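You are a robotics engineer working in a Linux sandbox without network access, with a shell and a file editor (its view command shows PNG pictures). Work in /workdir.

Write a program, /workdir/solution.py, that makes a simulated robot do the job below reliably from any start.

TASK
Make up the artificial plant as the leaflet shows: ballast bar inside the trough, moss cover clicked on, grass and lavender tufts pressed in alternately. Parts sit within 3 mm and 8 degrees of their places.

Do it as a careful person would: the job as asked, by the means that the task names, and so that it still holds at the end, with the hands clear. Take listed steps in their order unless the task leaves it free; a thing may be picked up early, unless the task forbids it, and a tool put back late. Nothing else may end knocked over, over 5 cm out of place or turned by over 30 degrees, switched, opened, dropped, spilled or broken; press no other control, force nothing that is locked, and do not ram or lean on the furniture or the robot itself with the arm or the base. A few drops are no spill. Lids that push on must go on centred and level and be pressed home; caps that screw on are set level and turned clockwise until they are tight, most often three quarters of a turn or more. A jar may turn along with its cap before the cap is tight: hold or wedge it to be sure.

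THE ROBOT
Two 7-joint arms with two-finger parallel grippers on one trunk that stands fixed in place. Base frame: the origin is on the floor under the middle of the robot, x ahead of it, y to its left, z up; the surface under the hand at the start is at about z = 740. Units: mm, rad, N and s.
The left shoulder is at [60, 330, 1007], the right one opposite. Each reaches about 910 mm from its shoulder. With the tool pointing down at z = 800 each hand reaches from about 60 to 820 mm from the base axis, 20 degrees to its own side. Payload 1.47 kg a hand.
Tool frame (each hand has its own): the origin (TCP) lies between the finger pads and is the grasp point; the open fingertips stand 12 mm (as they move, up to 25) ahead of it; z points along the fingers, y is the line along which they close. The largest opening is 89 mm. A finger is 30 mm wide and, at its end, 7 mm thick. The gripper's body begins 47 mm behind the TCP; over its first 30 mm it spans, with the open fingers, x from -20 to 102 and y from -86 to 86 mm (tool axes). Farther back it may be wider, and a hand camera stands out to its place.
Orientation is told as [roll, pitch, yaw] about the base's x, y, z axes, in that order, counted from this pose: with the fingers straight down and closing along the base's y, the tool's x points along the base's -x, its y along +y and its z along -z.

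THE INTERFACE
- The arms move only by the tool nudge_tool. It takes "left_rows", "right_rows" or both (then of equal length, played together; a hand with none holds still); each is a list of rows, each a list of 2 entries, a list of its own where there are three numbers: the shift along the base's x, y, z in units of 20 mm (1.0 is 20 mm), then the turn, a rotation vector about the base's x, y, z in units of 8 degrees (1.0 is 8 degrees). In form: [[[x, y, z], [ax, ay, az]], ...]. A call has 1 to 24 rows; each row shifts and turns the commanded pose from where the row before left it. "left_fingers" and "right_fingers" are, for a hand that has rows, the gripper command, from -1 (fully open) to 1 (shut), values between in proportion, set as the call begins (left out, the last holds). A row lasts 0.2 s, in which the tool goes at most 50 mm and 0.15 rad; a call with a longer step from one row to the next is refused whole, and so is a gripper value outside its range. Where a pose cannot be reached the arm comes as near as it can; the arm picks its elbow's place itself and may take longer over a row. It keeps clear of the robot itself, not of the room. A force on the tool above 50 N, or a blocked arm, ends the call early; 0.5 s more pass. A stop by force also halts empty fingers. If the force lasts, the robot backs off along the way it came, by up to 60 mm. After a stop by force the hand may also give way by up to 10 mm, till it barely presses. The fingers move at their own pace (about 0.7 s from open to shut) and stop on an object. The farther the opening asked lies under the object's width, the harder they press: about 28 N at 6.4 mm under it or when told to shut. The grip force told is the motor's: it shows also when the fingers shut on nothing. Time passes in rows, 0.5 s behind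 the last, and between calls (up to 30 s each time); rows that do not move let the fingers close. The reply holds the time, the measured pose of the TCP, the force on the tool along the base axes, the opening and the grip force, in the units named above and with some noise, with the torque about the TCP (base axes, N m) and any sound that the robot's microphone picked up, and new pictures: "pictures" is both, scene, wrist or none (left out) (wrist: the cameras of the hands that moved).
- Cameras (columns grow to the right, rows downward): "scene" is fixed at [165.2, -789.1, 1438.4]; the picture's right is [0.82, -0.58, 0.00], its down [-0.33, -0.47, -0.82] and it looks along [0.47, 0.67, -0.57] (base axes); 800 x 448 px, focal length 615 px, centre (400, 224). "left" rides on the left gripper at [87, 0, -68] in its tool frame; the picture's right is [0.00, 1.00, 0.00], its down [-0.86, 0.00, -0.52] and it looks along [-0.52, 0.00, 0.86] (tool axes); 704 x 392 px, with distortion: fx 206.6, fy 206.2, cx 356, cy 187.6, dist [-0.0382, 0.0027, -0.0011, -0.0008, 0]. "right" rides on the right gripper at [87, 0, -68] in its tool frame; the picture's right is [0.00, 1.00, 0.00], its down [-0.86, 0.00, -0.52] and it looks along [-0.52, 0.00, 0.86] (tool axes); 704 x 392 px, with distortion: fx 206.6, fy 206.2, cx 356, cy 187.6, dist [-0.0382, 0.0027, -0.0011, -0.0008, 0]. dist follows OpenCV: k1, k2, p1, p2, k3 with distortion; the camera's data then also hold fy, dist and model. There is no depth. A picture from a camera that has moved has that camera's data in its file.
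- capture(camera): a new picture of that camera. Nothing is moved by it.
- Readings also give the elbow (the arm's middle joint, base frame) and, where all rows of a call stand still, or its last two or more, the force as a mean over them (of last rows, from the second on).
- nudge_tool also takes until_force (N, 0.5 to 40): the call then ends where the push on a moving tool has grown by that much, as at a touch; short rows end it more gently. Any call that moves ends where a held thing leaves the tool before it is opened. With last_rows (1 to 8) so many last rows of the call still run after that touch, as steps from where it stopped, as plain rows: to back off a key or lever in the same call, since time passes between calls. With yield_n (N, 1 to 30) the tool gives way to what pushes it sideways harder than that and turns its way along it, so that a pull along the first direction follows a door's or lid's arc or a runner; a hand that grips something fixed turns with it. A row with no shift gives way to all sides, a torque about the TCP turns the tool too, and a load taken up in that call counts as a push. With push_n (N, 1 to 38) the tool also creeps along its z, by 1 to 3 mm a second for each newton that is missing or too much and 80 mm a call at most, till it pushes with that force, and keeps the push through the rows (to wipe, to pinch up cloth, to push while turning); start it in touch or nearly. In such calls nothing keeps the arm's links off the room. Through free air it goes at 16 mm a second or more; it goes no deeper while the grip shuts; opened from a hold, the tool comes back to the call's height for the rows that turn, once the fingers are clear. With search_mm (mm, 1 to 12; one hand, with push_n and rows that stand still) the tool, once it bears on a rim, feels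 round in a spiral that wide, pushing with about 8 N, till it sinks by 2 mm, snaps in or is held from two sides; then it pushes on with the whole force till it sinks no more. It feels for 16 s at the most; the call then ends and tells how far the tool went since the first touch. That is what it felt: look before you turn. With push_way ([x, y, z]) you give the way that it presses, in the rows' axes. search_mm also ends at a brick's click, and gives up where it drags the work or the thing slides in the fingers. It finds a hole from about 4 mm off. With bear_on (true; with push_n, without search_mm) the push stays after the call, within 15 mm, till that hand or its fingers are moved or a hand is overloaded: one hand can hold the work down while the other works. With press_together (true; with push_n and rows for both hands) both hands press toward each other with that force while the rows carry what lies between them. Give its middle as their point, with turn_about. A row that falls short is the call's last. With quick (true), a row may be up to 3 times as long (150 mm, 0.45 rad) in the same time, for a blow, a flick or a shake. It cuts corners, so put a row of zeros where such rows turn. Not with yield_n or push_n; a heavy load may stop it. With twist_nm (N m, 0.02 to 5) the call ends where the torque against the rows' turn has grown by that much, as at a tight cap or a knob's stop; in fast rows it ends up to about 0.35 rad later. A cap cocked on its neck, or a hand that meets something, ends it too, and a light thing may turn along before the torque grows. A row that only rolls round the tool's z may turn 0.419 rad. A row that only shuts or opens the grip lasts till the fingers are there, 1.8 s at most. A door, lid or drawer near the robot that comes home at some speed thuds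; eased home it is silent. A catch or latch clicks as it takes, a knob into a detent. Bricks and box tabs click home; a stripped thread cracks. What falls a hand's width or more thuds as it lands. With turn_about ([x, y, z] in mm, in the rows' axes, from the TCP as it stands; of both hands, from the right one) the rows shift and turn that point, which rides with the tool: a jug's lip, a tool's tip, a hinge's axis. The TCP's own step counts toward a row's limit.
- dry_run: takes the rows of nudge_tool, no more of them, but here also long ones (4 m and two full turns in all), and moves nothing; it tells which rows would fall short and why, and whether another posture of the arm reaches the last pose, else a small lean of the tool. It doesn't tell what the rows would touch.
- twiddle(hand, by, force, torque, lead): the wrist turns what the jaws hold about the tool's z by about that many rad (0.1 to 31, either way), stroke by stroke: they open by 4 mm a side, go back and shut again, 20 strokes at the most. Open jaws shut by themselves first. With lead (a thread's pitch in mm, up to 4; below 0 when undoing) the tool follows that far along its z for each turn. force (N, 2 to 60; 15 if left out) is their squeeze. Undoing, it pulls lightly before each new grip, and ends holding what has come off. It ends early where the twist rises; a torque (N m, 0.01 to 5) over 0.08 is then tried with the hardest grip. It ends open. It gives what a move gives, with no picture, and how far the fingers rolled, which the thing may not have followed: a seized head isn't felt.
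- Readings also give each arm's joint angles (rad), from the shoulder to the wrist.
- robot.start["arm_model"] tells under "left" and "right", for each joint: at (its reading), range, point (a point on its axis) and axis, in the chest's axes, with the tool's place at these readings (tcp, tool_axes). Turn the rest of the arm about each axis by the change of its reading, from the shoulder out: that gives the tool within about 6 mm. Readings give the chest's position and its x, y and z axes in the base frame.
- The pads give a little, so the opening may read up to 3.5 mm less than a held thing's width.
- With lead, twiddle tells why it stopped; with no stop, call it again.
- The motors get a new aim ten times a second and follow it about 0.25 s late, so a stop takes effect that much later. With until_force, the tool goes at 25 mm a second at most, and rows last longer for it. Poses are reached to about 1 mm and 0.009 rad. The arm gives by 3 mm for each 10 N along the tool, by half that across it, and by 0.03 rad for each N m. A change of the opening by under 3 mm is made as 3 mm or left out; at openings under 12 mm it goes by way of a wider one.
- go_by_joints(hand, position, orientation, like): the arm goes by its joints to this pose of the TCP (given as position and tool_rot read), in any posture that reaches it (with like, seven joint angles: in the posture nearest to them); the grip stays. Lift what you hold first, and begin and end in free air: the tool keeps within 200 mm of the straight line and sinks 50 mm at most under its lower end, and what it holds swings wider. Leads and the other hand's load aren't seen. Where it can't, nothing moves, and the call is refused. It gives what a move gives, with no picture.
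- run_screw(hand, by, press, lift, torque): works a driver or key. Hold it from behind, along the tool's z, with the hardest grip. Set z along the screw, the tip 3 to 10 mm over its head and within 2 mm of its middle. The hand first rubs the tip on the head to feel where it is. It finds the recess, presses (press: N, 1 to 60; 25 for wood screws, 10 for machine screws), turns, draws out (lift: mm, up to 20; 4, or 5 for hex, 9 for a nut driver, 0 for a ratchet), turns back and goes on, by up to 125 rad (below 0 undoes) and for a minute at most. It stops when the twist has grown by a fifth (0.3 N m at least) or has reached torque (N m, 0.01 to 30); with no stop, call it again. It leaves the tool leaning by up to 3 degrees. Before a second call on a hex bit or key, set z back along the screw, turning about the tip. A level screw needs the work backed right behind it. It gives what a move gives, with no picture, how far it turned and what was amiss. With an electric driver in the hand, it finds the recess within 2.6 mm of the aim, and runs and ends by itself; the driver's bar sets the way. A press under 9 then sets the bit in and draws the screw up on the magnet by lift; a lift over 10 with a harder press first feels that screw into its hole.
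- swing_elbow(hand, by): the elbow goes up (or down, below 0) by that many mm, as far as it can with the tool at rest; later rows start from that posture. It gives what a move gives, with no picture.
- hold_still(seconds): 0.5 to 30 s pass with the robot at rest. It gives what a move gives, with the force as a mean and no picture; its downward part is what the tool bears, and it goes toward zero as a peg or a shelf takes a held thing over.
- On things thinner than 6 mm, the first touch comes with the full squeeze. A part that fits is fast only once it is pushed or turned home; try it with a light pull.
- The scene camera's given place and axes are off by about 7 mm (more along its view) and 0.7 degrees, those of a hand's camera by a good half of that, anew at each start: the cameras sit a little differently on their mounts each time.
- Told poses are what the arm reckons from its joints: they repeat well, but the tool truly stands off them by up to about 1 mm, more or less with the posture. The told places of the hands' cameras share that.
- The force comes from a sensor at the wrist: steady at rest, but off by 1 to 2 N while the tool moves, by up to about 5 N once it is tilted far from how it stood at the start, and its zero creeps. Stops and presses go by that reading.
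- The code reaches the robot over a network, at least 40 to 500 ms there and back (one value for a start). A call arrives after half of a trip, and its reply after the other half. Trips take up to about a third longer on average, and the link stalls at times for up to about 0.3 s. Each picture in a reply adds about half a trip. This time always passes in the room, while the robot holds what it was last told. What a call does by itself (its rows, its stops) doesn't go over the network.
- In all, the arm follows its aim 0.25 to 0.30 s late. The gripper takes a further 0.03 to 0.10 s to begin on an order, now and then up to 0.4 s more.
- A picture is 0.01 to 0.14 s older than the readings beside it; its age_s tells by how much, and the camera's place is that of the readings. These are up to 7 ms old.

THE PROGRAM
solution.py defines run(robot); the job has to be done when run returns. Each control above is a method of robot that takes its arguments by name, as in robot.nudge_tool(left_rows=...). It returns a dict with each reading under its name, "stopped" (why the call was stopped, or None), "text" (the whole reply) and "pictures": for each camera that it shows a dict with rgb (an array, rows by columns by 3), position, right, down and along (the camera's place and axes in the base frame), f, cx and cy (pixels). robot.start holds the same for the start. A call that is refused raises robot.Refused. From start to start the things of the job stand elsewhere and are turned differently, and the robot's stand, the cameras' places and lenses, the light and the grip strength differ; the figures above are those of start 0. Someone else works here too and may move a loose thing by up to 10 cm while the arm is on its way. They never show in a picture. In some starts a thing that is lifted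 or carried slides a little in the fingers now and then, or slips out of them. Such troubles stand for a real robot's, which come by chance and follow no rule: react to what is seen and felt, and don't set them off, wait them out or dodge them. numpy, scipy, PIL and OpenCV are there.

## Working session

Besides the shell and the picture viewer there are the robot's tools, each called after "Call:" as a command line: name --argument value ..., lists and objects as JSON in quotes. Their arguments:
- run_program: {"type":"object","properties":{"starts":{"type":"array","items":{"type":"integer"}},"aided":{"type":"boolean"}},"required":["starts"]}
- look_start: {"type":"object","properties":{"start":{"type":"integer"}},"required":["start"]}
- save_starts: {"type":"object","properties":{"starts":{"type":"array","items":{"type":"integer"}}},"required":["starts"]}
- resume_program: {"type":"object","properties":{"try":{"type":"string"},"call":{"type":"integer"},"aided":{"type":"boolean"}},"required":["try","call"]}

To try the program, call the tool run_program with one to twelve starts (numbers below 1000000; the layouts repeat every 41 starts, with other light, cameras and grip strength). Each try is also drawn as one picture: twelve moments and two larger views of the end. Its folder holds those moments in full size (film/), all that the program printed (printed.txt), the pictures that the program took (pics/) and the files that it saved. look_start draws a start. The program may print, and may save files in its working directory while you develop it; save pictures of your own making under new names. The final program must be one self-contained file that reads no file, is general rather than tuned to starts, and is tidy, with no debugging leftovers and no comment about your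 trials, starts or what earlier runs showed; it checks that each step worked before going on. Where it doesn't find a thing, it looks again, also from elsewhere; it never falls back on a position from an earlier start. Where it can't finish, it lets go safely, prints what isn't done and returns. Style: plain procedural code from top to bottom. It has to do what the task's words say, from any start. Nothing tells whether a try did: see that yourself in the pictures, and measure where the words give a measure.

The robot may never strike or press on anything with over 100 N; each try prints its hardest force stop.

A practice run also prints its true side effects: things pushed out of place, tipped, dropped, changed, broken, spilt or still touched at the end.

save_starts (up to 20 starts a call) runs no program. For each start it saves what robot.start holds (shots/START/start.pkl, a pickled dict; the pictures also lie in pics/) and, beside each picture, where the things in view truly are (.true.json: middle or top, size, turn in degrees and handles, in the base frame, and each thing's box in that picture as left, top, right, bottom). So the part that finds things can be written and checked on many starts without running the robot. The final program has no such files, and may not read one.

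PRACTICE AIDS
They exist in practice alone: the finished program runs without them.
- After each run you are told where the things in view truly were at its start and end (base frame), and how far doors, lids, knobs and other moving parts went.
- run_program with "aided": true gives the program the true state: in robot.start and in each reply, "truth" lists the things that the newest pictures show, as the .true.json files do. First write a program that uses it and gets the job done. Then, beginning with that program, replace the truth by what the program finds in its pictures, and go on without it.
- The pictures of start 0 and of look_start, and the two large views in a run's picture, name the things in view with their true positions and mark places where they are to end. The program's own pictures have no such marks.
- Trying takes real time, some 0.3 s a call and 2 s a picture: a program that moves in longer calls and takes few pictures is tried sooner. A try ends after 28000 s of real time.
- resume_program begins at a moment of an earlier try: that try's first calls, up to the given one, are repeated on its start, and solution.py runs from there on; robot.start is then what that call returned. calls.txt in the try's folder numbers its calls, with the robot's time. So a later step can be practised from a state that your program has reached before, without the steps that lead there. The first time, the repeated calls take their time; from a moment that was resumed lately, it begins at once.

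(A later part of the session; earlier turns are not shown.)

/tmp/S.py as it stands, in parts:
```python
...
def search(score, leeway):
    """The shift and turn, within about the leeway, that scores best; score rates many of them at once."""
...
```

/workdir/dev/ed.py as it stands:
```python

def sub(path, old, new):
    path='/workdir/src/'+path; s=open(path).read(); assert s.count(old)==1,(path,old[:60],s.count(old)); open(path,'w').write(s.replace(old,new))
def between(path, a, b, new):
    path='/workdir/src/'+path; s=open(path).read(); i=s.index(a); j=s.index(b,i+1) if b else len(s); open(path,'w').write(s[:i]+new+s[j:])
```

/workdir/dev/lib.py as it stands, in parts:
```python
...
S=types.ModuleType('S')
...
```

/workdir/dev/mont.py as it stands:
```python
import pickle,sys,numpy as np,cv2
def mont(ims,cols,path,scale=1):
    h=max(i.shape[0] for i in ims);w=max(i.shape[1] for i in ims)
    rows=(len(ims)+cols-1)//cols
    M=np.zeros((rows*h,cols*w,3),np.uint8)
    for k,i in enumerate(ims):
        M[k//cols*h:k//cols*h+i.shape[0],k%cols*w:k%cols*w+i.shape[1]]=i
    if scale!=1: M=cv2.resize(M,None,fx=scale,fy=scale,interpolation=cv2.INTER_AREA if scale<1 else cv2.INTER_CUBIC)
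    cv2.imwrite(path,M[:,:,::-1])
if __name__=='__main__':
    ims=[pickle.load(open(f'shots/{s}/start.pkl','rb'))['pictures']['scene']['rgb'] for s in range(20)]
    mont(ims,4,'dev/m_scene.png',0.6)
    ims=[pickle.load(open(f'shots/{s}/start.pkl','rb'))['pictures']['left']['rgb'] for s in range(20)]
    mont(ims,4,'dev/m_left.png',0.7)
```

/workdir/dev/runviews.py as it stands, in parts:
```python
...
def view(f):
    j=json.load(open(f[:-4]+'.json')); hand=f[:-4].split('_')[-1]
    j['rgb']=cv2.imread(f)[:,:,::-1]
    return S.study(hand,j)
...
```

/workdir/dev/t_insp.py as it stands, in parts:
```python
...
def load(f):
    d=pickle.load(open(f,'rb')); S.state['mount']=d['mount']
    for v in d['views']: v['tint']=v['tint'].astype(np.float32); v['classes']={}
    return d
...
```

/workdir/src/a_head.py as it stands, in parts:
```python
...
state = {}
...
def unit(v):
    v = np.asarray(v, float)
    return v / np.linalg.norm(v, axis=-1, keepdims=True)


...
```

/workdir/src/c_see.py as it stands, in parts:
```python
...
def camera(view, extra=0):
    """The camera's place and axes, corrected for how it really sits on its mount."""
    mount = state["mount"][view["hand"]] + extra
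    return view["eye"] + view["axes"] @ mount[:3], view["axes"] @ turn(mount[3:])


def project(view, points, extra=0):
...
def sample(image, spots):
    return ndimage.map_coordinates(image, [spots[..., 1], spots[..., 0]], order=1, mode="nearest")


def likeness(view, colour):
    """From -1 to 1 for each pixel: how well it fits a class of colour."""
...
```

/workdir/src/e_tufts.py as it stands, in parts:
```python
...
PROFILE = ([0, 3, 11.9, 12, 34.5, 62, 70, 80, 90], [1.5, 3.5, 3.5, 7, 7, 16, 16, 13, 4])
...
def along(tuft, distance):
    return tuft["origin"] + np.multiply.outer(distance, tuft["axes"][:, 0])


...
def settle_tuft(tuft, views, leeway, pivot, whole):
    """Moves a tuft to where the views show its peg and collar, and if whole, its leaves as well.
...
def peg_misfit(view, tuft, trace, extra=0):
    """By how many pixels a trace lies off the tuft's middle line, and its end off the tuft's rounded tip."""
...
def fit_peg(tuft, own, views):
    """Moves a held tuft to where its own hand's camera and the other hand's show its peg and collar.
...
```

```bash
cd /workdir && head -30 runs/029_start133/notes.txt | cut -c1-150; head -24 runs/029_start135/notes.txt | cut -c1-150; ls runs/029_start138 | head -20; cat dev/lib.py dev/runviews.py dev/t_insp.py dev/pics.py
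```

```text
8 STEP survey () 0
21 box <bar [ 771.5 -424.3  768. ] h176.2> 0.79
21 box askew 0 <bar [ 771.7 -414.7  781.7] h172.9> [0.2  0.21 0.96] 0.93
21 box <bar [ 818.3 -687.1  768. ] h-0.2> 0.24
21 box askew 0 <bar [ 834.8 -663.7  790.2] h-0.2> [-0.   -0.01  1.  ] 0.32
21 box <bar [780.5 624.4 768. ] h79.6> 0.31
21 box askew 0 <bar [791.3 628.3 783.1] h93.2> [-0.07 -0.01  1.  ] 0.32
21 box askew 20 <bar [ 771.9 -415.9  779.1] h173.3> [0.19 0.21 0.96] 0.93
21 box askew 20 <bar [777.2 640.  801.8] h79.3> [-0.26  0.55  0.8 ] 0.42
21 box askew 20 <bar [ 805.4 -641.8  810.4] h-3.0> [0.05 0.   1.  ] 0.29
21 box askew 45 <bar [ 769.6 -405.   800.4] h169.8> [0.33 0.34 0.88] 1.00
21 box askew 45 <bar [772. 624. 813.] h87.0> [-0.  0.  1.] 0.36
21 box askew 45 <bar [ 786.3 -626.1  825.4] h1.1> [-0.02 -0.03  1.  ] 0.26
21 box <cover [ 516.9 -316.9  757. ] h1.7> 0.77
21 box askew 0 <cover [ 517.6 -317.   766.5] h2.1> [-0.01 -0.15  0.99] 0.98
21 box askew 20 <cover [ 517.8 -316.9  766.6] h2.3> [-0.01 -0.15  0.99] 0.98
21 box <trough [ 607.  -186.6  790. ] h178.7> 0.91
21 box <rack [602.1 189.4 757. ] h90.5> 0.99
21 survey <leaflet [888.6 -96.  871.7] h90.0> <bar [ 769.6 -405.   800.4] h169.8> <cover [ 517.6 -317.   766.5] h2.1> <trough [ 607.  -186.6  790. ] h
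21 STEP calibrate ('right', 'cover') 0
31 box <cover [ 512.1 -318.   757. ] h1.6> 0.87
31 box askew 0 <cover [ 515.8 -318.8  747.3] h1.6> [-0.  0.  1.] 1.00
31 box askew 20 <cover [ 515.8 -318.8  747.3] h1.6> [-0.  0.  1.] 1.00
31 box askew 45 <cover [ 515.8 -318.8  747.3] h1.6> [-0.  0.  1.] 1.00
31 measure right <cover [ 515.6 -318.9  747.3] h1.6> 1.00 3.73 [2, 3, 4, 5, 6, 0, 1, 2, 3, 4, 5, 6] 0.17
43 calibrate right [-3.61 -4.51 -0.85  0.   -0.01 -0.  ] 18 0.17 <cover [ 518.1 -314.6  747.3] h1.5>
43 STEP put_bar_in () 0
49 box <cover [ 517.  -314.8  757. ] h1.6> 0.68
49 box askew 0 <cover [ 520.7 -313.7  747.8] h1.6> [-0.01  0.02  1.  ] 1.00
49 box askew 20 <cover [ 520.8 -313.7  747.8] h1.6> [-0.01  0.02  1.  ] 1.00
8 STEP survey () 0
23 box <bar [ 557.  -370.2  768. ] h163.8> 0.98
23 box <cover [ 541.7 -274.8  757. ] h178.8> 0.88
23 box askew 0 <cover [ 541.9 -274.8  757.6] h178.8> [-0.   -0.03  1.  ] 0.87
23 box askew 20 <cover [ 541.9 -274.8  757.6] h178.8> [-0.   -0.04  1.  ] 0.88
23 box <trough [597.8 -93.  790. ] h163.1> 0.83
23 box <trough [599.1 602.5 790. ] h0.2> 0.45
23 box <trough [ 741.9 -650.6  790. ] h-0.2> 0.16
23 box <rack [541.6 258.8 757. ] h97.1> 0.64
23 box <rack [867.8 621.5 757. ] h-0.1> 0.76
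23 survey <leaflet [844.6 -28.  871.7] h90.0> <bar [ 557.  -370.2  768. ] h163.8> <cover [ 541.7 -274.8  757. ] h178.8> <trough [597.8 -93.  790. ] h1
23 STEP calibrate ('right', 'cover') 0
31 box <cover [ 528.4 -274.5  757. ] h178.5> 0.79
31 box askew 0 <cover [ 531.6 -274.3  748.6] h178.7> [-0. -0.  1.] 1.00
31 box askew 20 <cover [ 531.6 -274.3  748.6] h178.7> [ 0. -0.  1.] 1.00
31 box askew 45 <cover [ 531.6 -274.3  748.6] h178.7> [ 0. -0.  1.] 1.00
31 measure right <cover [ 531.6 -274.4  748.6] h178.7> 1.00 10.06 [0, 1, 2, 3, 4, 5, 6] 0.04
37 box <cover [ 527.5 -275.3  757. ] h178.5> 0.87
37 box askew 0 <cover [ 531.6 -274.2  748.3] h178.8> [0.   0.02 1.  ] 1.00
37 box askew 20 <cover [ 531.6 -274.2  748.3] h178.8> [0.   0.02 1.  ] 1.00
37 box askew 45 <cover [ 531.7 -274.2  748.2] h178.8> [0.   0.02 1.  ] 1.00
37 measure right <cover [ 531.5 -274.4  748.3] h178.7> 1.00 0.13 [0, 1, 2, 3, 0, 1, 2, 3, 4, 5, 6] 0.09
50 calibrate right [ 2.99 -6.33 -1.57 -0.   -0.01 -0.  ] 18 0.17 <cover [ 535.3 -276.1  748.3] h178.7>
50 STEP put_bar_in () 0
calls.txt
film
film.png
keep_01_offered.pkl
keep_02_inspect.pkl
keep_03_offered.pkl
keep_04_inspect.pkl
keep_05_offered.pkl
keep_06_inspect.pkl
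keep_07_offered.pkl
keep_08_inspect.pkl
notes.txt
pics
printed.txt
solution.py
import glob,sys,types
S=types.ModuleType('S')
def build(pattern='/workdir/src/*.py'):
    return ''.join(open(f).read() for f in sorted(glob.glob(pattern)))
open('/tmp/S.py','w').write(build()+open('/workdir/dev/debug.py').read())
sys.path.insert(0,'/tmp')
import os; cwd=os.getcwd(); os.chdir("/tmp"); import S; os.chdir(cwd); S.NOTES=sys.stdout
import numpy as np
def reset():
    S.state.update(dice=np.random.default_rng(0),table={},mount={h:np.zeros(6) for h in S.HANDS})
import glob,json,cv2,numpy as np,re
from lib import S,reset
def pics(run):
    fs=sorted(glob.glob(f"/workdir/runs/{run}/pics/*.png"),key=lambda f:int(f.split("/")[-1].split("_")[0]))[3:]
    caps=[float(l.split()[1]) for l in open(f'/workdir/runs/{run}/calls.txt') if 'capture' in l]
    return list(zip(caps,fs))
def view(f):
    j=json.load(open(f[:-4]+'.json')); hand=f[:-4].split('_')[-1]
    j['rgb']=cv2.imread(f)[:,:,::-1]
    return S.study(hand,j)
def prime(run):
    reset()
    P=pics(run)
    for t,f in P[:4]: view(f)
    for l in open(f'/workdir/runs/{run}/notes.txt'):
        m=re.match(r'\d+ calibrate (\w+) \[(.*?)\]',l)
        if m: S.state['mount'][m[1]]=np.array(m[2].split(),float)
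    return P
import sys; sys.path.insert(0,'/workdir/dev')
from lib import *
import pickle,cv2,glob
from mont import mont
reset()
def load(f):
    d=pickle.load(open(f,'rb')); S.state['mount']=d['mount']
    for v in d['views']: v['tint']=v['tint'].astype(np.float32); v['classes']={}
    return d
def rgb(v):
    t=v['tint']; g=t[...,2]
    return np.clip(np.exp(np.dstack([t[...,0]+g,g,t[...,1]+g]))*120,0,255).astype(np.uint8)
def crop(v,tuft,half=45,k=4,at=30.,cls=None,outline=True):
    c=S.project(v,S.along(tuft,at)); x0,y0=int(c[0])-half,int(c[1])-half
    im=rgb(v) if cls is None else np.dstack([((S.likeness(v,cls)+1)*127).astype(np.uint8)]*3)
    im=cv2.warpAffine(im,np.array([[k,0,-x0*k],[0,k,-y0*k]],float),(2*half*k,2*half*k),flags=cv2.INTER_LINEAR)
    if outline:
        for p in S.project(v,S.on(tuft,S.collar_outline(tuft,S.camera(v)[0])[0])):
            cv2.circle(im,(int((p[0]-x0)*k),int((p[1]-y0)*k)),1,(255,0,0),-1)
    return im
if __name__=='__main__':
    ims=[]
    for f in sorted(glob.glob(sys.argv[1])):
        d=load(f)
        ims+=[crop(v,d['held']) for v in d['views']]
        if len(sys.argv)>2: ims+=[crop(v,d['held'],cls='green') for v in d['views']]
    mont(ims,4,'/workdir/dev/a.png',1)
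import sys,glob,cv2,numpy as np
sys.path.insert(0,'dev')
from mont import mont
# usage: pics.py run cols scale t0 t1 [t0 t1 ...]
d=sys.argv[1]; fs=sorted(glob.glob(f"runs/{d}/pics/*.png"),key=lambda f:int(f.split("/")[-1].split("_")[0]))
caps=[l for l in open(f'runs/{d}/calls.txt') if 'capture' in l]
fs=fs[len(fs)-len(caps):]
T=list(map(float,sys.argv[4:])); ims=[]
for l,f in zip(caps,fs):
    t=float(l.split()[1])
    if any(a<=t<=b for a,b in zip(T[::2],T[1::2])):
        im=cv2.imread(f)[:,:,::-1].copy(); cv2.putText(im,f'{l.strip()} {f.split("/")[-1]}',(5,20),0,0.6,(255,255,0),2); ims.append(im)
mont(ims,int(sys.argv[2]),'dev/a.png',float(sys.argv[3]))
```

```bash
cd /workdir && cat > /tmp/tilt.py <<'EOF'
import re,glob,numpy as np
for run in ['024','026','028','029']:
  for d in sorted(glob.glob(f'/workdir/runs/{run}_*')):
    out=[]
    L=open(d+'/notes.txt').read().splitlines()
    for i,l in enumerate(L):
        m=re.match(r'\d+ inspect \[(.*?)\] \[(.*?)\]',l)
        if m:
            t=np.array(m[1].split(),float); c=np.array(m[2].split(),float); v=(c-t)/45
            dep=''
            for l2 in L[i+1:]:
                if 'inspect' in l2 or 'Setback' in l2: break
                m2=re.search(r'(feel \[.*?\]|pushed) \[(.*?)\]',l2)
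                if m2: dep=m2[2].split()[2]
                if 'press' in l2: dep+='/'+l2.split()[2]
            out.append(f"{np.degrees(v[0]):.0f},{np.degrees(v[1]):.0f}:{dep[:4]}{'*'*(dep.count('/')-1)}")
    print(d[-12:],' '.join(out))
EOF
python3 /tmp/tilt.py
```

```text
024_start100 -0,-1:13.1 -1,1:8.96 2,-1:12.8 0,1:13.4 -3,-0:13.3 -4,-0:13.6 -2,0:12.9
024_start101 -3,0:7.72 2,-1:9.3/ 2,-0:9.41 4,1:8.5/ 2,1:9.83 -0,0:10.5 -3,1:8.92
024_start102 -3,1:12.1 -2,1:12.3 0,1:12.1 -1,0:12.7 -1,0:12.5 -1,1:12.4 -1,1:11.7
024_start103 -0,1:7.78 2,-0:7.84 -2,-1:9.14 -1,1:6.63 -2,1:7./1 -3,2:7.24 -18,-7: -2,0: -0,-1:
024_start104 1,-1:9.18 -1,-2:9.51 2,-2:9.84 3,0:9.54 -2,1:9.31 -4,-0:9.68 -0,-1:10.6
024_start105 4,-2:11.0* -1,-0:10.2 4,-2:10.1 4,-1:10.1 -2,-1:10.6 -1,-0:10.3 -2,-1:11.1
024_start106 -2,-0:12.7 -1,0:12.6 0,-1:12.1 1,-1:11.8 -0,0:12.9 -3,1:12.5 -3,-1:13.5
024_start107 4,-1:11.5 4,0:11.4 4,-1:10.7 2,1:11.4 -2,-1:10.7 0,1:11.7 0,-5:11.3
026_start110 -0,-1:9.63 -2,1:7.01 -1,0:9.95** -3,1:9.63 3,0:11.1 -2,0:10.0 1,0:10.1 -2,1:10.8
026_start111 2,1:10.4 -1,-0:9.7/ 0,0:10.3 1,0:9.72 -4,-9: 3,-5: 0,-0: -1,1:10.0 13,-7: 26,-1: -1,-0:9.33 -1,0:9.76
026_start112 1,-0:12.1 1,0:12.2 2,-1:12.2 -1,-0:12.7 -2,0: -2,1:12./ -2,-0:12.7 -2,0:12.9
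026_start113 -1,1:7.26 -0,1:7.04 -1,0: 4,1: 2,2:7.14 -1,1:6.29 2,3: 1,6: -0,1: -3,3: -2,2: -1,1:7.33 -1,2:7.18 -1,1:7.88
026_start114 
026_start115 -0,-0: 3,1:12.6 -1,1:11.2 2,0:11.1 -1,1:11.7 -2,2:11.3 -1,1:11.6 -1,1:10.8
026_start116 
026_start117 1,-1:12.6 1,-1:11.7 1,-2:11.3 -2,-1:11.8 -3,-1:12.0 -3,-1:11.5 -2,-0:11.8
028_start114 0,-1:11.4** 2,-1:11.9** 4,-0: 7,-3: -4,1:
028_start118 -1,1:11.7** 3,2:13.8** 1,1:12.8 -0,0:13.2 -1,1:12.0 -2,1:
029_start127 -0,-0:13.1 0,-1:13.1 -1,-0:13.5 -0,-2:13.6 1,-0:14.0 -5,-0:13.9 -4,0:13.9
029_start128 -1,-1:12.0 4,9: -1,-0:12.0 1,-2:11.0 -1,1:11.1 0,1:10.5 -4,3: -3,6: 1,4:11.8 2,-2:10.9
029_start129 8,-2: 4,-2:10.4 3,-1:9.89 -6,-4: 6,-0:10.8 4,-2:10.6 2,0:10.4 6,0:6.39 3,1:10.4
029_start130 0,-3:12.5 3,-2:12.8 1,-2:13.5 2,-1:13.2 -1,-1:12.4 -2,-3:12.9 -5,-1: 0,-1:13.4
029_start131 -1,-1:13.5 -2,-2:14.3 -1,-1:13.3* 1,-1: -2,-1:13.2 -3,-1:13.1 -5,-1:13.5 0,-0:15.3
029_start132 -0,-0:9.03 0,1:8.91 1,1:8.39 7,-1:9.41 2,-6:8.32 -2,0:8.62 1,-5:6.61
029_start133 
029_start134 -3,1:9.65 3,-0:12.2 3,-0:9.91 0,1:11.2 -4,2:8.98 -5,-0:10.7 -2,0:9.44
029_start135 
029_start136 4,-1:8.96 7,-2:7.09 8,-2:7.29** 4,-1:9.21 7,-1:8.63** 4,-2:9.46 5,-2:9./1* -0,2:9.85
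029_start137 7,-2: 1,-4:8.48 -2,0: 2,-9: 2,-2:8.55 5,-1:8.17 4,-1:7.95 -0,0:8.36 8,-6: 6,-6:8.03 -0,1:9.04
029_start138 8,-1:7.97* 4,-2:8.06 8,-3:6.76** 10,-1:7.78** -0,-0:9.12 2,-1:7.43 -0,-0:9.31
```

```bash
cd /workdir && python3 dev/t_insp.py 'runs/029_start138/keep_0[268]_inspect.pkl' && grep "peg fit\|calibrate " runs/029_start138/notes.txt | cut -c1-220
```

```text
24 STEP calibrate ('right', 'cover') 0
41 calibrate right [-1.33  5.13 -1.34 -0.    0.    0.  ] 18 0.19 <cover [ 534.8 -233.7  757. ] h176.4>
234 STEP calibrate ('left', 'planter') 0
257 calibrate left [-2.96 -1.64 -2.76 -0.    0.01  0.  ] 19 0.09 <planter [ 580.5 -358.1  799.5] h90.2>
353 peg fit [array([-0.2, -0. ,  0.5, -0. ]), array([-0.4,  0. ,  3. ,  0.6]), array([ 0.3, -1.3,  0.2,  0.1]), array([ 0.5, -0.6,  0.9, -1.1])] [-0.    0.57]
472 peg fit [array([-0.2, -0. ,  0.6, -0. ]), array([-0.3,  0.1,  2.2, -0. ]), array([ 0.2, -1. ,  0.7,  1.2]), array([ 0.3, -0.4,  1.7, -0.6])] [-0.03 -0.24]
609 peg fit [array([-0.2, -0.1,  1. ,  0. ]), array([-0.3, -0.2,  2.9,  0.5]), array([ 0. , -1. ,  0.5,  0. ]), array([ 0.2, -0.7,  1.2, -0.6])] [0.04 0.2 ]
849 peg fit [array([-0.3, -0.1,  0.5, -0. ]), array([-0.4, -0.3,  3.1,  0.2]), array([ 0.3, -1.5,  0.1,  0.3]), array([ 0.2, -0.8,  0.5, -1.4])] [-0.04  0.52]
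981 peg fit [array([-0.2, -0.2, -0. , -0. ]), array([0. , 0. , 2.2, 0. ]), array([ 0.2, -1. ,  1.3,  0.6]), array([ 0.5, -0.3,  2.2, -0.6])] [-0.22  0.53]
1099 peg fit [array([-0.3, -0.2,  0.2, -0. ]), array([-0.2, -0.2,  2.2,  0.5]), array([-0. , -0.9,  1.1, -0.2]), array([ 0.3, -0.1,  2.2, -0.2])] [0.21 0.44]
1207 peg fit [array([-0.2, -0. , -0. , -0. ]), array([-0.1, -0. ,  2.1, -0.2]), array([-0.2, -0.6,  1.3, -0.2]), array([0.5, 0. , 2.2, 0.5])] [0.13 0.08]
```

View /workdir/dev/a.png

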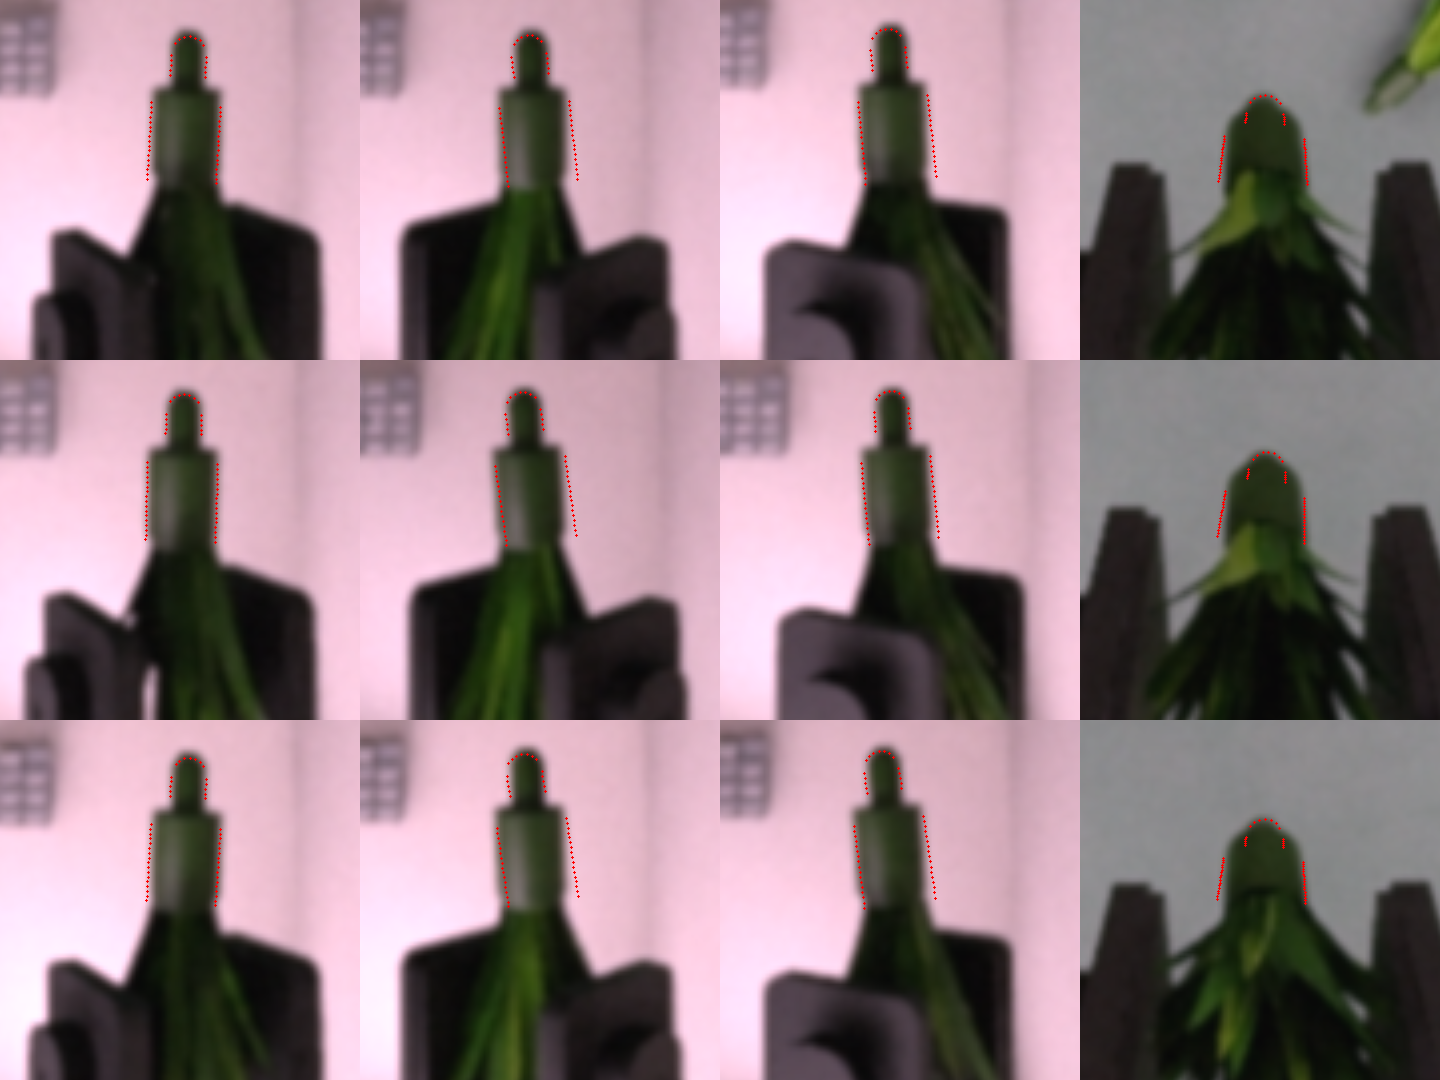

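```bash
cd /workdir && ls runs/*/keep_*inspect.pkl | cut -d/ -f2 | sort | uniq -c | tr '\n' ' ' ; cp -r src /tmp/src_before_e5; cat > /tmp/e5.py <<'EOF'
import sys; sys.path.insert(0,'/workdir/dev')
from ed import *
between('e_tufts.py','def trace_peg(','def peg_misfit(','''def sharpness(view, points):
    """How fast the colour changes along each row of points."""
    red, blue, green = (sample(view["tint"][..., k], project(view, points)) for k in range(3))
    colour = np.exp([green + red, green, green + blue])
    return np.linalg.norm(ndimage.gaussian_filter1d(colour, 4, order=1, mode="nearest"), axis=0)


def trace_peg(view, tuft):
    """Pixels on the middle line of a tuft's peg and collar, and the pixel of its tip (or None).

    It goes by their edges, since a gleam on the collar takes the green out of one side of it.
    """
    sight, axis = unit(along(tuft, 15.0) - camera(view)[0]), tuft["axes"][:, 0]
    across, steps, middle = unit(np.cross(axis, sight)), np.arange(-40, 41) / 8, []
    for s in np.r_[np.arange(4.0, 10, 1.5) if abs(sight @ axis) < 0.5 else [], np.arange(15.0, 30, 2)]:
        points, radius = along(tuft, s) + np.outer(steps, across), np.interp(s, *PROFILE)
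        match = sharpness(view, points - radius * across) * sharpness(view, points + radius * across)
        spot = project(view, points[match.argmax()])
        if 0 < match.argmax() < len(steps) - 1 and sample(likeness(view, "green"), spot[None]) > -0.5:
            middle.append(spot)
    points = along(tuft, 4 - np.arange(60) / 4)
    end = sharpness(view, points).argmax()
    return np.reshape(middle, (-1, 2)), project(view, points[end]) if 0 < end < len(points) - 1 else None


''')
EOF
python3 /tmp/e5.py; cat > dev/t_peg.py <<'EOF'
import sys; sys.path.insert(0,'/workdir/dev')
from t_insp import *
import io
S.note=lambda *a:None
S.state['reading']={'time':0}
R=[]
for f in sorted(glob.glob(sys.argv[1])):
    d=load(f); views,own=d['views'][:3],d['views'][3]
    old=d['held']
    g=S.settle_tuft(d['guess'],views,(8,3,4,0,0.15,0.15),64,False)
    h=S.fit_peg(g,own,views)
    n=[len(S.trace_peg(v,h)[0]) for v in d['views']]
    res=[np.abs(S.peg_misfit(v,h,S.trace_peg(v,h))) for v in d['views']]
    tl=lambda t:np.degrees(t['axes'][:2,0])
    tr=''
    if d['truth']:
        pass
    print(f[5:].replace('_inspect.pkl','').replace('keep_',''),h['kind'][0],'old',old['origin'].round(1),tl(old).round(0),'new',h['origin'].round(1),tl(h).round(0),'y@64',round(S.along(h,64.)[1],1),h['agree'],n,[round(float(np.median(r)),2) if len(r) else None for r in res])
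    R.append(np.r_[tl(old),tl(h),S.along(old,64.)[:2],S.along(h,64.)[:2]])
R=np.array(R); print(np.median(np.abs(R),axis=0), np.percentile(np.abs(R),90,axis=0))
EOF
python3 dev/t_peg.py 'runs/029*/keep_*_inspect.pkl'
```

```text
      1 016_start0       3 018_start0       6 019_start1       4 020_start0       4 020_start10       4 020_start14       2 020_start18       4 020_start2       4 020_start3       4 020_start37       1 023_start0       3 024_start100       4 024_start101       4 024_start102       4 024_start103       4 024_start104       4 024_start105       4 024_start106       4 024_start107       1 025_start103       4 029_start127       4 029_start128       3 029_start129       4 029_start130       4 029_start131       4 029_start132       4 029_start134       4 029_start136       5 029_start137       4 029_start138 029_start127/02 g old [-1.1 -0.  65.6] [-0. -0.] new [-1.2 -0.  65.9] [-0. -0.] y@64 -0.5 3 [12, 12, 12, 8] [0.33, 0.17, 0.5, 0.18]
029_start127/04 g old [-1.1  0.9 67.3] [ 0. -1.] new [-1.   1.1 67.7] [-0. -1.] y@64 -0.4 3 [12, 11, 12, 8] [0.67, 0.66, 0.82, 0.17]
029_start127/06 g old [-2.   0.3 68.4] [-1. -0.] new [-2.   0.5 68.8] [-1. -1.] y@64 -0.6 3 [12, 12, 12, 8] [0.67, 0.67, 0.98, 0.17]
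029_start127/08 g old [-2.3  2.3 66.8] [-0. -2.] new [-2.2  2.3 66.9] [-0. -2.] y@64 -0.1 3 [12, 12, 11, 8] [0.68, 0.67, 0.83, 0.17]
029_start128/02 g old [ 0.3  0.8 66.1] [-1. -1.] new [ 0.3  0.4 66. ] [-1.  0.] y@64 0.6 3 [12, 12, 12, 8] [0.16, 0.17, 0.16, 0.2]
029_start128/04 g old [ 1.7 -5.5 41.5] [4. 9.] new [ 1.2 -7.2 40.9] [ 4. 12.] y@64 5.9 3 [12, 10, 7, 8] [2.24, 1.48, 0.93, 1.13]
029_start128/06 g old [ 0.2 -0.1 65.4] [-1. -0.] new [ 0.4 -0.5 65. ] [-2.  1.] y@64 0.5 3 [12, 12, 12, 8] [0.0, 0.16, 0.0, 0.2]
029_start128/08 g old [ 1.7  0.5 65.7] [ 1. -2.] new [ 2.  -0.1 65.4] [-0.  0.] y@64 0.2 3 [12, 12, 12, 8] [0.16, 0.16, 0.17, 0.21]
029_start129/02 g old [-3.6  0.8 67.4] [ 8. -2.] new [-1.8  0.5 65.4] [ 1. -0.] y@64 0.2 3 [12, 12, 12, 8] [0.48, 0.48, 0.31, 0.19]
029_start129/05 g old [-2.   1.3 66.6] [ 4. -2.] new [-0.4  0.7 65. ] [-0. -0.] y@64 0.3 3 [12, 12, 12, 8] [0.64, 0.8, 0.8, 0.0]
029_start129/07 g old [ 0.9  0.5 65.8] [ 3. -1.] new [ 2.   0.4 65.1] [-1. -1.] y@64 -0.4 3 [12, 12, 12, 8] [0.47, 0.47, 0.47, 0.09]
029_start130/02 g old [-1.3  3.3 67.4] [ 0. -3.] new [-1.6  2.5 68.2] [ 2. -1.] y@64 1.2 3 [12, 12, 12, 8] [0.78, 0.61, 1.06, 0.55]
029_start130/04 g old [-1.7  1.9 65.2] [ 3. -2.] new [-1.4  1.4 65.2] [ 3. -1.] y@64 0.6 3 [12, 12, 12, 8] [0.62, 0.61, 0.91, 0.2]
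029_start130/06 g old [-0.5  2.7 69.3] [ 1. -2.] new [-0.1  2.3 69.1] [ 0. -1.] y@64 0.8 3 [12, 12, 11, 8] [0.77, 0.61, 0.68, 0.19]
029_start130/08 g old [-1.5  1.6 66.8] [ 2. -1.] new [-1.2  1.3 66.8] [ 1. -1.] y@64 0.5 3 [12, 12, 12, 8] [1.23, 1.07, 1.36, 0.19]
029_start131/02 g old [-1.2  2.1 67.5] [-1. -1.] new [-1.   1.5 67.5] [-1. -0.] y@64 1.2 3 [11, 11, 11, 8] [0.15, 0.15, 0.3, 0.36]
029_start131/04 g old [-0.4  2.3 69. ] [-2. -2.] new [-0.4  2.4 69.1] [-0. -2.] y@64 0.3 3 [11, 9, 10, 8] [0.23, 0.3, 0.45, 0.36]
029_start131/06 g old [-0.4  1.4 67.6] [-1. -1.] new [-0.1  0.8 67.2] [-1.  0.] y@64 1.2 3 [12, 12, 12, 8] [0.46, 0.15, 0.75, 0.54]
029_start131/08 g old [-0.4  1.5 68.8] [ 1. -1.] new [ 0.1  1.1 68.5] [ 0. -0.] y@64 0.8 3 [9, 9, 10, 8] [0.3, 0.15, 0.45, 0.18]
029_start132/02 g old [-0.2 -0.1 65.3] [-0. -0.] new [-0.1  0.  65.6] [-0. -1.] y@64 -0.8 3 [12, 12, 12, 8] [1.86, 1.56, 2.0, 0.19]
029_start132/04 g old [-0.4 -1.2 62.1] [0. 1.] new [-0.5 -1.  62.4] [0. 0.] y@64 -0.6 3 [12, 12, 12, 8] [1.83, 1.54, 2.0, 0.38]
029_start132/06 g old [-0.5 -1.8 64.9] [1. 1.] new [-0.7 -1.5 65.4] [2. 0.] y@64 -1.0 3 [12, 12, 12, 8] [1.69, 1.4, 2.01, 0.55]
029_start132/08 g old [-3.4 -0.7 64.3] [ 7. -1.] new [-2.6 -0.9 63.8] [3. 0.] y@64 -0.4 3 [12, 12, 12, 8] [1.87, 1.87, 2.31, 0.37]
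029_start134/02 g old [ 1.  -2.2 61.3] [-3.  1.] new [-0.3 -0.8 63. ] [-0. -1.] y@64 -2.0 3 [12, 12, 12, 8] [0.33, 0.33, 0.66, 1.19]
029_start134/04 g old [ 0.5 -1.5 71.8] [ 3. -0.] new [ 0.6 -0.4 71. ] [ 1. -1.] y@64 -1.9 3 [12, 12, 12, 8] [0.49, 0.33, 0.82, 1.25]
029_start134/06 g old [-2.4 -1.7 66.2] [ 3. -0.] new [-2.9 -1.  67.1] [ 3. -1.] y@64 -1.6 3 [12, 12, 12, 8] [0.5, 0.33, 0.82, 1.24]
029_start134/08 g old [-0.6 -1.8 67.6] [0. 1.] new [-0.5 -0.8 67.3] [-1. -0.] y@64 -1.2 3 [12, 12, 12, 8] [0.65, 0.16, 0.82, 1.16]
029_start136/02 g old [-2.1 -1.2 64.4] [ 4. -1.] new [-1.8 -0.8 64.1] [ 1. -1.] y@64 -2.1 3 [12, 12, 12, 8] [1.4, 0.94, 1.71, 0.6]
029_start136/04 g old [-5.5 -0.5 63.6] [ 7. -2.] new [-5.3 -0.5 64. ] [ 5. -1.] y@64 -1.8 3 [12, 12, 12, 8] [1.41, 0.94, 1.52, 0.4]
029_start136/06 g old [-5.7 -1.1 63.6] [ 8. -2.] new [-5.4 -0.9 63.6] [ 4. -1.] y@64 -1.9 3 [12, 12, 12, 8] [0.95, 0.48, 1.39, 0.99]
029_start136/08 g old [-2.4 -1.2 66.2] [ 4. -1.] new [-2.2 -1.  66.1] [ 1. -1.] y@64 -1.9 3 [12, 12, 12, 8] [1.54, 1.08, 1.84, 0.57]
029_start137/02 g old [-2.4 -0.5 64.3] [ 7. -2.] new [-2.2 -0.4 64.5] [ 4. -1.] y@64 -1.0 3 [12, 12, 12, 8] [0.48, 0.16, 0.94, 0.91]
029_start137/03 g old [ 1.4  3.9 78.7] [ 1. -4.] new [ 1.3  4.  78.9] [ 1. -4.] y@64 -0.6 3 [12, 12, 12, 8] [0.79, 0.47, 0.94, 0.52]
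029_start137/05 g old [-1.   0.9 63.8] [-2.  0.] new [-1.   1.7 66.5] [-2. -0.] y@64 1.5 2 [12, 12, 0, 0] [2.4, 2.38, 17.58, 4.23]
029_start137/06 g old [-4.5  4.6 41.3] [ 2. -9.] new [-4.3  4.5 40.6] [-0. -7.] y@64 -3.6 3 [12, 12, 9, 8] [0.33, 0.49, 1.41, 0.65]
029_start137/08 g old [-0.8 -0.3 63. ] [ 2. -2.] new [-0.2 -0.2 62.5] [-0. -1.] y@64 -1.1 3 [12, 12, 12, 8] [0.63, 0.16, 0.8, 0.9]
029_start138/02 g old [-1.5 -1.  63.1] [ 8. -1.] new [-0.4 -1.3 62.4] [1. 0.] y@64 -0.8 3 [12, 12, 12, 8] [0.15, 0.15, 0.16, 0.36]
029_start138/04 g old [-1.8  0.1 65.1] [ 4. -2.] new [-1.1 -0.2 64.8] [-0. -1.] y@64 -0.8 3 [12, 12, 12, 8] [0.15, 0.15, 0.15, 0.36]
029_start138/06 g old [-4.5  0.3 63.1] [ 8. -3.] new [-3.8  0.  63. ] [ 4. -1.] y@64 -0.8 3 [12, 12, 12, 8] [0.16, 0.16, 0.15, 0.37]
029_start138/08 g old [-2.9 -0.9 63.5] [10. -1.] new [-1.9 -1.4 63.1] [3. 1.] y@64 -0.2 3 [12, 12, 12, 8] [0.15, 0.16, 0.16, 0.19]
[2.29 1.25 1.2  0.74 2.3  0.87 1.11 0.79] [7.6  2.96 3.68 1.88 5.14 2.96 2.68 1.94]
```

```bash
cd /workdir && grep -E "chosen|examine|grasp|Setback|STEP|touch|stopped" runs/029_start128/notes.txt | cut -c1-200 | sed -n 18,120p
```

```text
336 STEP plant (0,) 0
336 chosen <g [499.4 -22.5 751.8] h80 s8 q0.43> left True 1.77 34
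345 examine <l [404.9 -73.1 751.9] h162 s11 q0.71> <g [497.7 -18.  753.5] h81 s11 q1.51> <l [629. -45. 789.] h-149 s31 q0.26>
357 grasp left grass 14.00 [-0.07 -0.71  0.29]
459 STEP plant (2,) 0
459 chosen <g [ 435.2 -144.8  751.4] h1 s8 q0.42> left True 1.82 34
477 examine <l [405.5 -76.5 752.5] h159 s10 q0.75> <g [ 437.5 -144.2  753.6] h0 s11 q1.50>
491 grasp left grass 14.00 [-0.32 -0.89  0.61]
554 Setback: the tuft does not sit well in the right hand
607 STEP plant (2,) 1
607 chosen <g [390.7 168.3 751.9] h-141 s10 q0.49> left True 1.35 34
616 examine <g [389.1 168.5 753.4] h-141 s11 q1.38> <g [328.6  29.5 752.5] h1 s10 q0.55>
630 grasp left grass 14.00 [-0.02  0.22  0.16]
714 STEP plant (4,) 0
714 chosen <g [328.6  29.5 752.5] h1 s10 q0.55> left True 1.38 34
728 examine <g [332.8  26.8 754. ] h-1 s11 q1.50> <l [410.2 -77.6 752.2] h161 s10 q0.53>
742 grasp left grass 14.00 [-0.01  0.3   0.7 ]
749 stopped stopped in row 22 (left hand): the held thing left the tool; the commanded  0.00 [400.3  35.3 834.3]
749 Setback: the grass slipped out of the left hand
782 STEP plant (4,) 1
782 chosen <g [426.5   6.3 751.6] h150 s9 q0.40> left True 1.69 34
792 examine <l [406.8 -77.4 752.3] h161 s10 q0.66> <g [422.    7.4 753.9] h147 s11 q1.41>
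806 grasp left grass 14.00 [ 0.17 -0.31  0.65]
894 STEP plant (6,) 0
894 chosen <g [637.9 239.8 840.4] h-128 s-79 q0.25> left True 11.25 34
905 examine <l [743.1 145.9 752.1] h-155 s10 q0.52> <g [631.5 208.1 785.5] h-94 s-82 q0.35>
920 grasp left grass 0.00 [-0.09  1.35 -0.44]
922 Setback: the fingers did not shut on the grass
955 STEP plant (6,) 1
955 chosen <g [636.  200.7 768.4] h112 s-76 q0.25> left True 11.25 34
964 examine <l [743.6 146.5 752.1] h-156 s10 q0.51> <g [632.4 202.8 789.2] h-43 s-78 q0.89> <g [609.4 215.2 788.7] h-149 s-83 q0.64>
979 grasp left grass 0.00 [ 0.13 -0.67 -0.49]
981 Setback: the fingers did not shut on the grass
1017 STEP plant (6,) 2
1017 chosen <g [632.4 193.7 776.6] h44 s-76 q0.23> left True 11.25 34
1025 examine <l [743.8 145.6 751.8] h-155 s10 q0.53> <g [632.8 203.2 788.5] h-14 s-74 q0.82>
1039 grasp left grass 0.00 [0.14 1.16 0.45]
1041 Setback: the fingers did not shut on the grass
1073 STEP plant (6,) 3
1073 chosen <g [637.6 241.9 845.6] h-124 s-77 q0.25> left True 11.25 34
1082 examine <l [743.3 143.8 752.1] h-153 s9 q0.56> <g [632.4 208.5 785.4] h-115 s-84 q0.35>
1095 grasp left grass 0.00 [ 0.16  0.08 -0.26]
1097 Setback: the fingers did not shut on the grass
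1129 STEP plant (6,) 4
1129 chosen <g [635.9 199.6 769.3] h111 s-75 q0.25> left True 11.25 34
1138 examine <l [743.9 145.9 751.9] h-156 s11 q0.54> <g [628.4 204.2 785.9] h-51 s-84 q0.91>
1152 grasp left grass 0.00 [ 0.73  0.52 -0.3 ]
1154 Setback: the fingers did not shut on the grass
1191 STEP plant (6,) 5
1191 chosen <g [631.2 194.  776.5] h46 s-77 q0.23> left True 11.25 34
1200 examine <l [747.  142.6 752.4] h-158 s9 q0.51> <g [633.1 202.9 789.7] h-16 s-73 q0.84>
1214 grasp left grass 0.00 [ 0.88  0.09 -1.06]
1216 Setback: the fingers did not shut on the grass
1246 STEP plant (6,) 6
1246 chosen <g [637.3 237.7 836.9] h-131 s-78 q0.25> left True 11.25 34
1255 examine <l [743.6 145.1 752.1] h-154 s9 q0.57> <g [631.2 208.7 781.8] h-135 s-84 q0.83>
1269 grasp left grass 0.00 [-0.13  1.06 -0.52]
1271 Setback: the fingers did not shut on the grass
1303 STEP plant (1,) 0
1303 chosen <l [407.5 -75.  752.4] h162 s10 q0.49> left True 1.38 34
1312 examine <l [406.9 -75.7 752.9] h161 s11 q1.85>
1325 grasp left lavender 14.00 [0.61 0.29 0.39]
1418 STEP plant (3,) 0
1418 chosen <l [743.4 143.2 751.7] h-154 s9 q0.41> left True 8.59 34
1431 examine <l [743.4 142.9 752.8] h-156 s11 q1.54> <g [618.1 209.7 756.3] h-14 s4 q0.47>
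1446 grasp left lavender 14.00 [ 1.28 -0.69  0.22]
1535 STEP plant (5,) 0
1535 chosen <l [672.4 -45.8 751.9] h-128 s10 q0.48> left True 13.72 34
1546 examine <l [673.6 -40.5 752.9] h-127 s11 q1.51>
1560 grasp left lavender 14.00 [0.37 0.11 0.42]
1566 stopped stopped in row 14 (left hand): the held thing left the tool; the commanded  0.00 [474.5  40.2 845.3]
1566 Setback: the lavender slipped out of the left hand
1602 STEP plant (5,) 1
1602 chosen <l [471.4 124.4 752.1] h-91 s10 q0.67> left True 1.40 34
1612 examine <l [470.6 124.1 752.9] h-91 s11 q1.44> <g [583.3 210.2 805.1] h-48 s-8 q0.31>
1626 grasp left lavender 14.00 [0.23 0.13 0.64]
1683 Setback: the tuft does not sit well in the right hand
1731 STEP plant (5,) 2
1731 chosen <l [452.5 -50.6 751.9] h89 s9 q0.42> left True 1.61 34
1740 examine <l [450.5 -50.3 753.1] h89 s11 q1.83>
1754 grasp left lavender 14.80 [-0.38  0.22  0.29]
1878 STEP check_planted () 0
1886 STEP plant (6,) 0
1886 chosen <g [638.3 240.6 842.2] h-130 s-78 q0.25> left True 11.25 34
1897 examine <g [635.3 207.2 785. ] h-127 s-85 q0.35>
1910 grasp left grass 0.00 [-0.09  1.09 -0.67]
1913 Setback: the fingers did not shut on the grass
1948 STEP plant (6,) 1
1948 chosen <g [637.2 199.3 768.2] h115 s-76 q0.25> left True 11.25 34
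1956 examine <g [622.5 207.5 753.1] h-19 s11 q1.10>
1956 chosen <g [622.5 207.5 753.1] h-19 s11 q1.10> left False 7.71 52
1972 grasp left grass 32.00 [ 0.21 -0.8  -0.04]
1988 chosen <g [420.  220.8 753.3] h-90 s11 q1.00> left True 7.06 34
1994 examine <g [422.1 232.7 753.2] h-93 s11 q1.02>
2008 grasp left grass 14.00 [-0.36  0.01 -0.02]
2108 STEP check_planted () 0
2119 STEP free_hands () 0
```

```bash
cd /workdir && python3 dev/pics.py 029_start128 2 1 895 906 1125 1139 1948 1957
```

```text
(no output)
```

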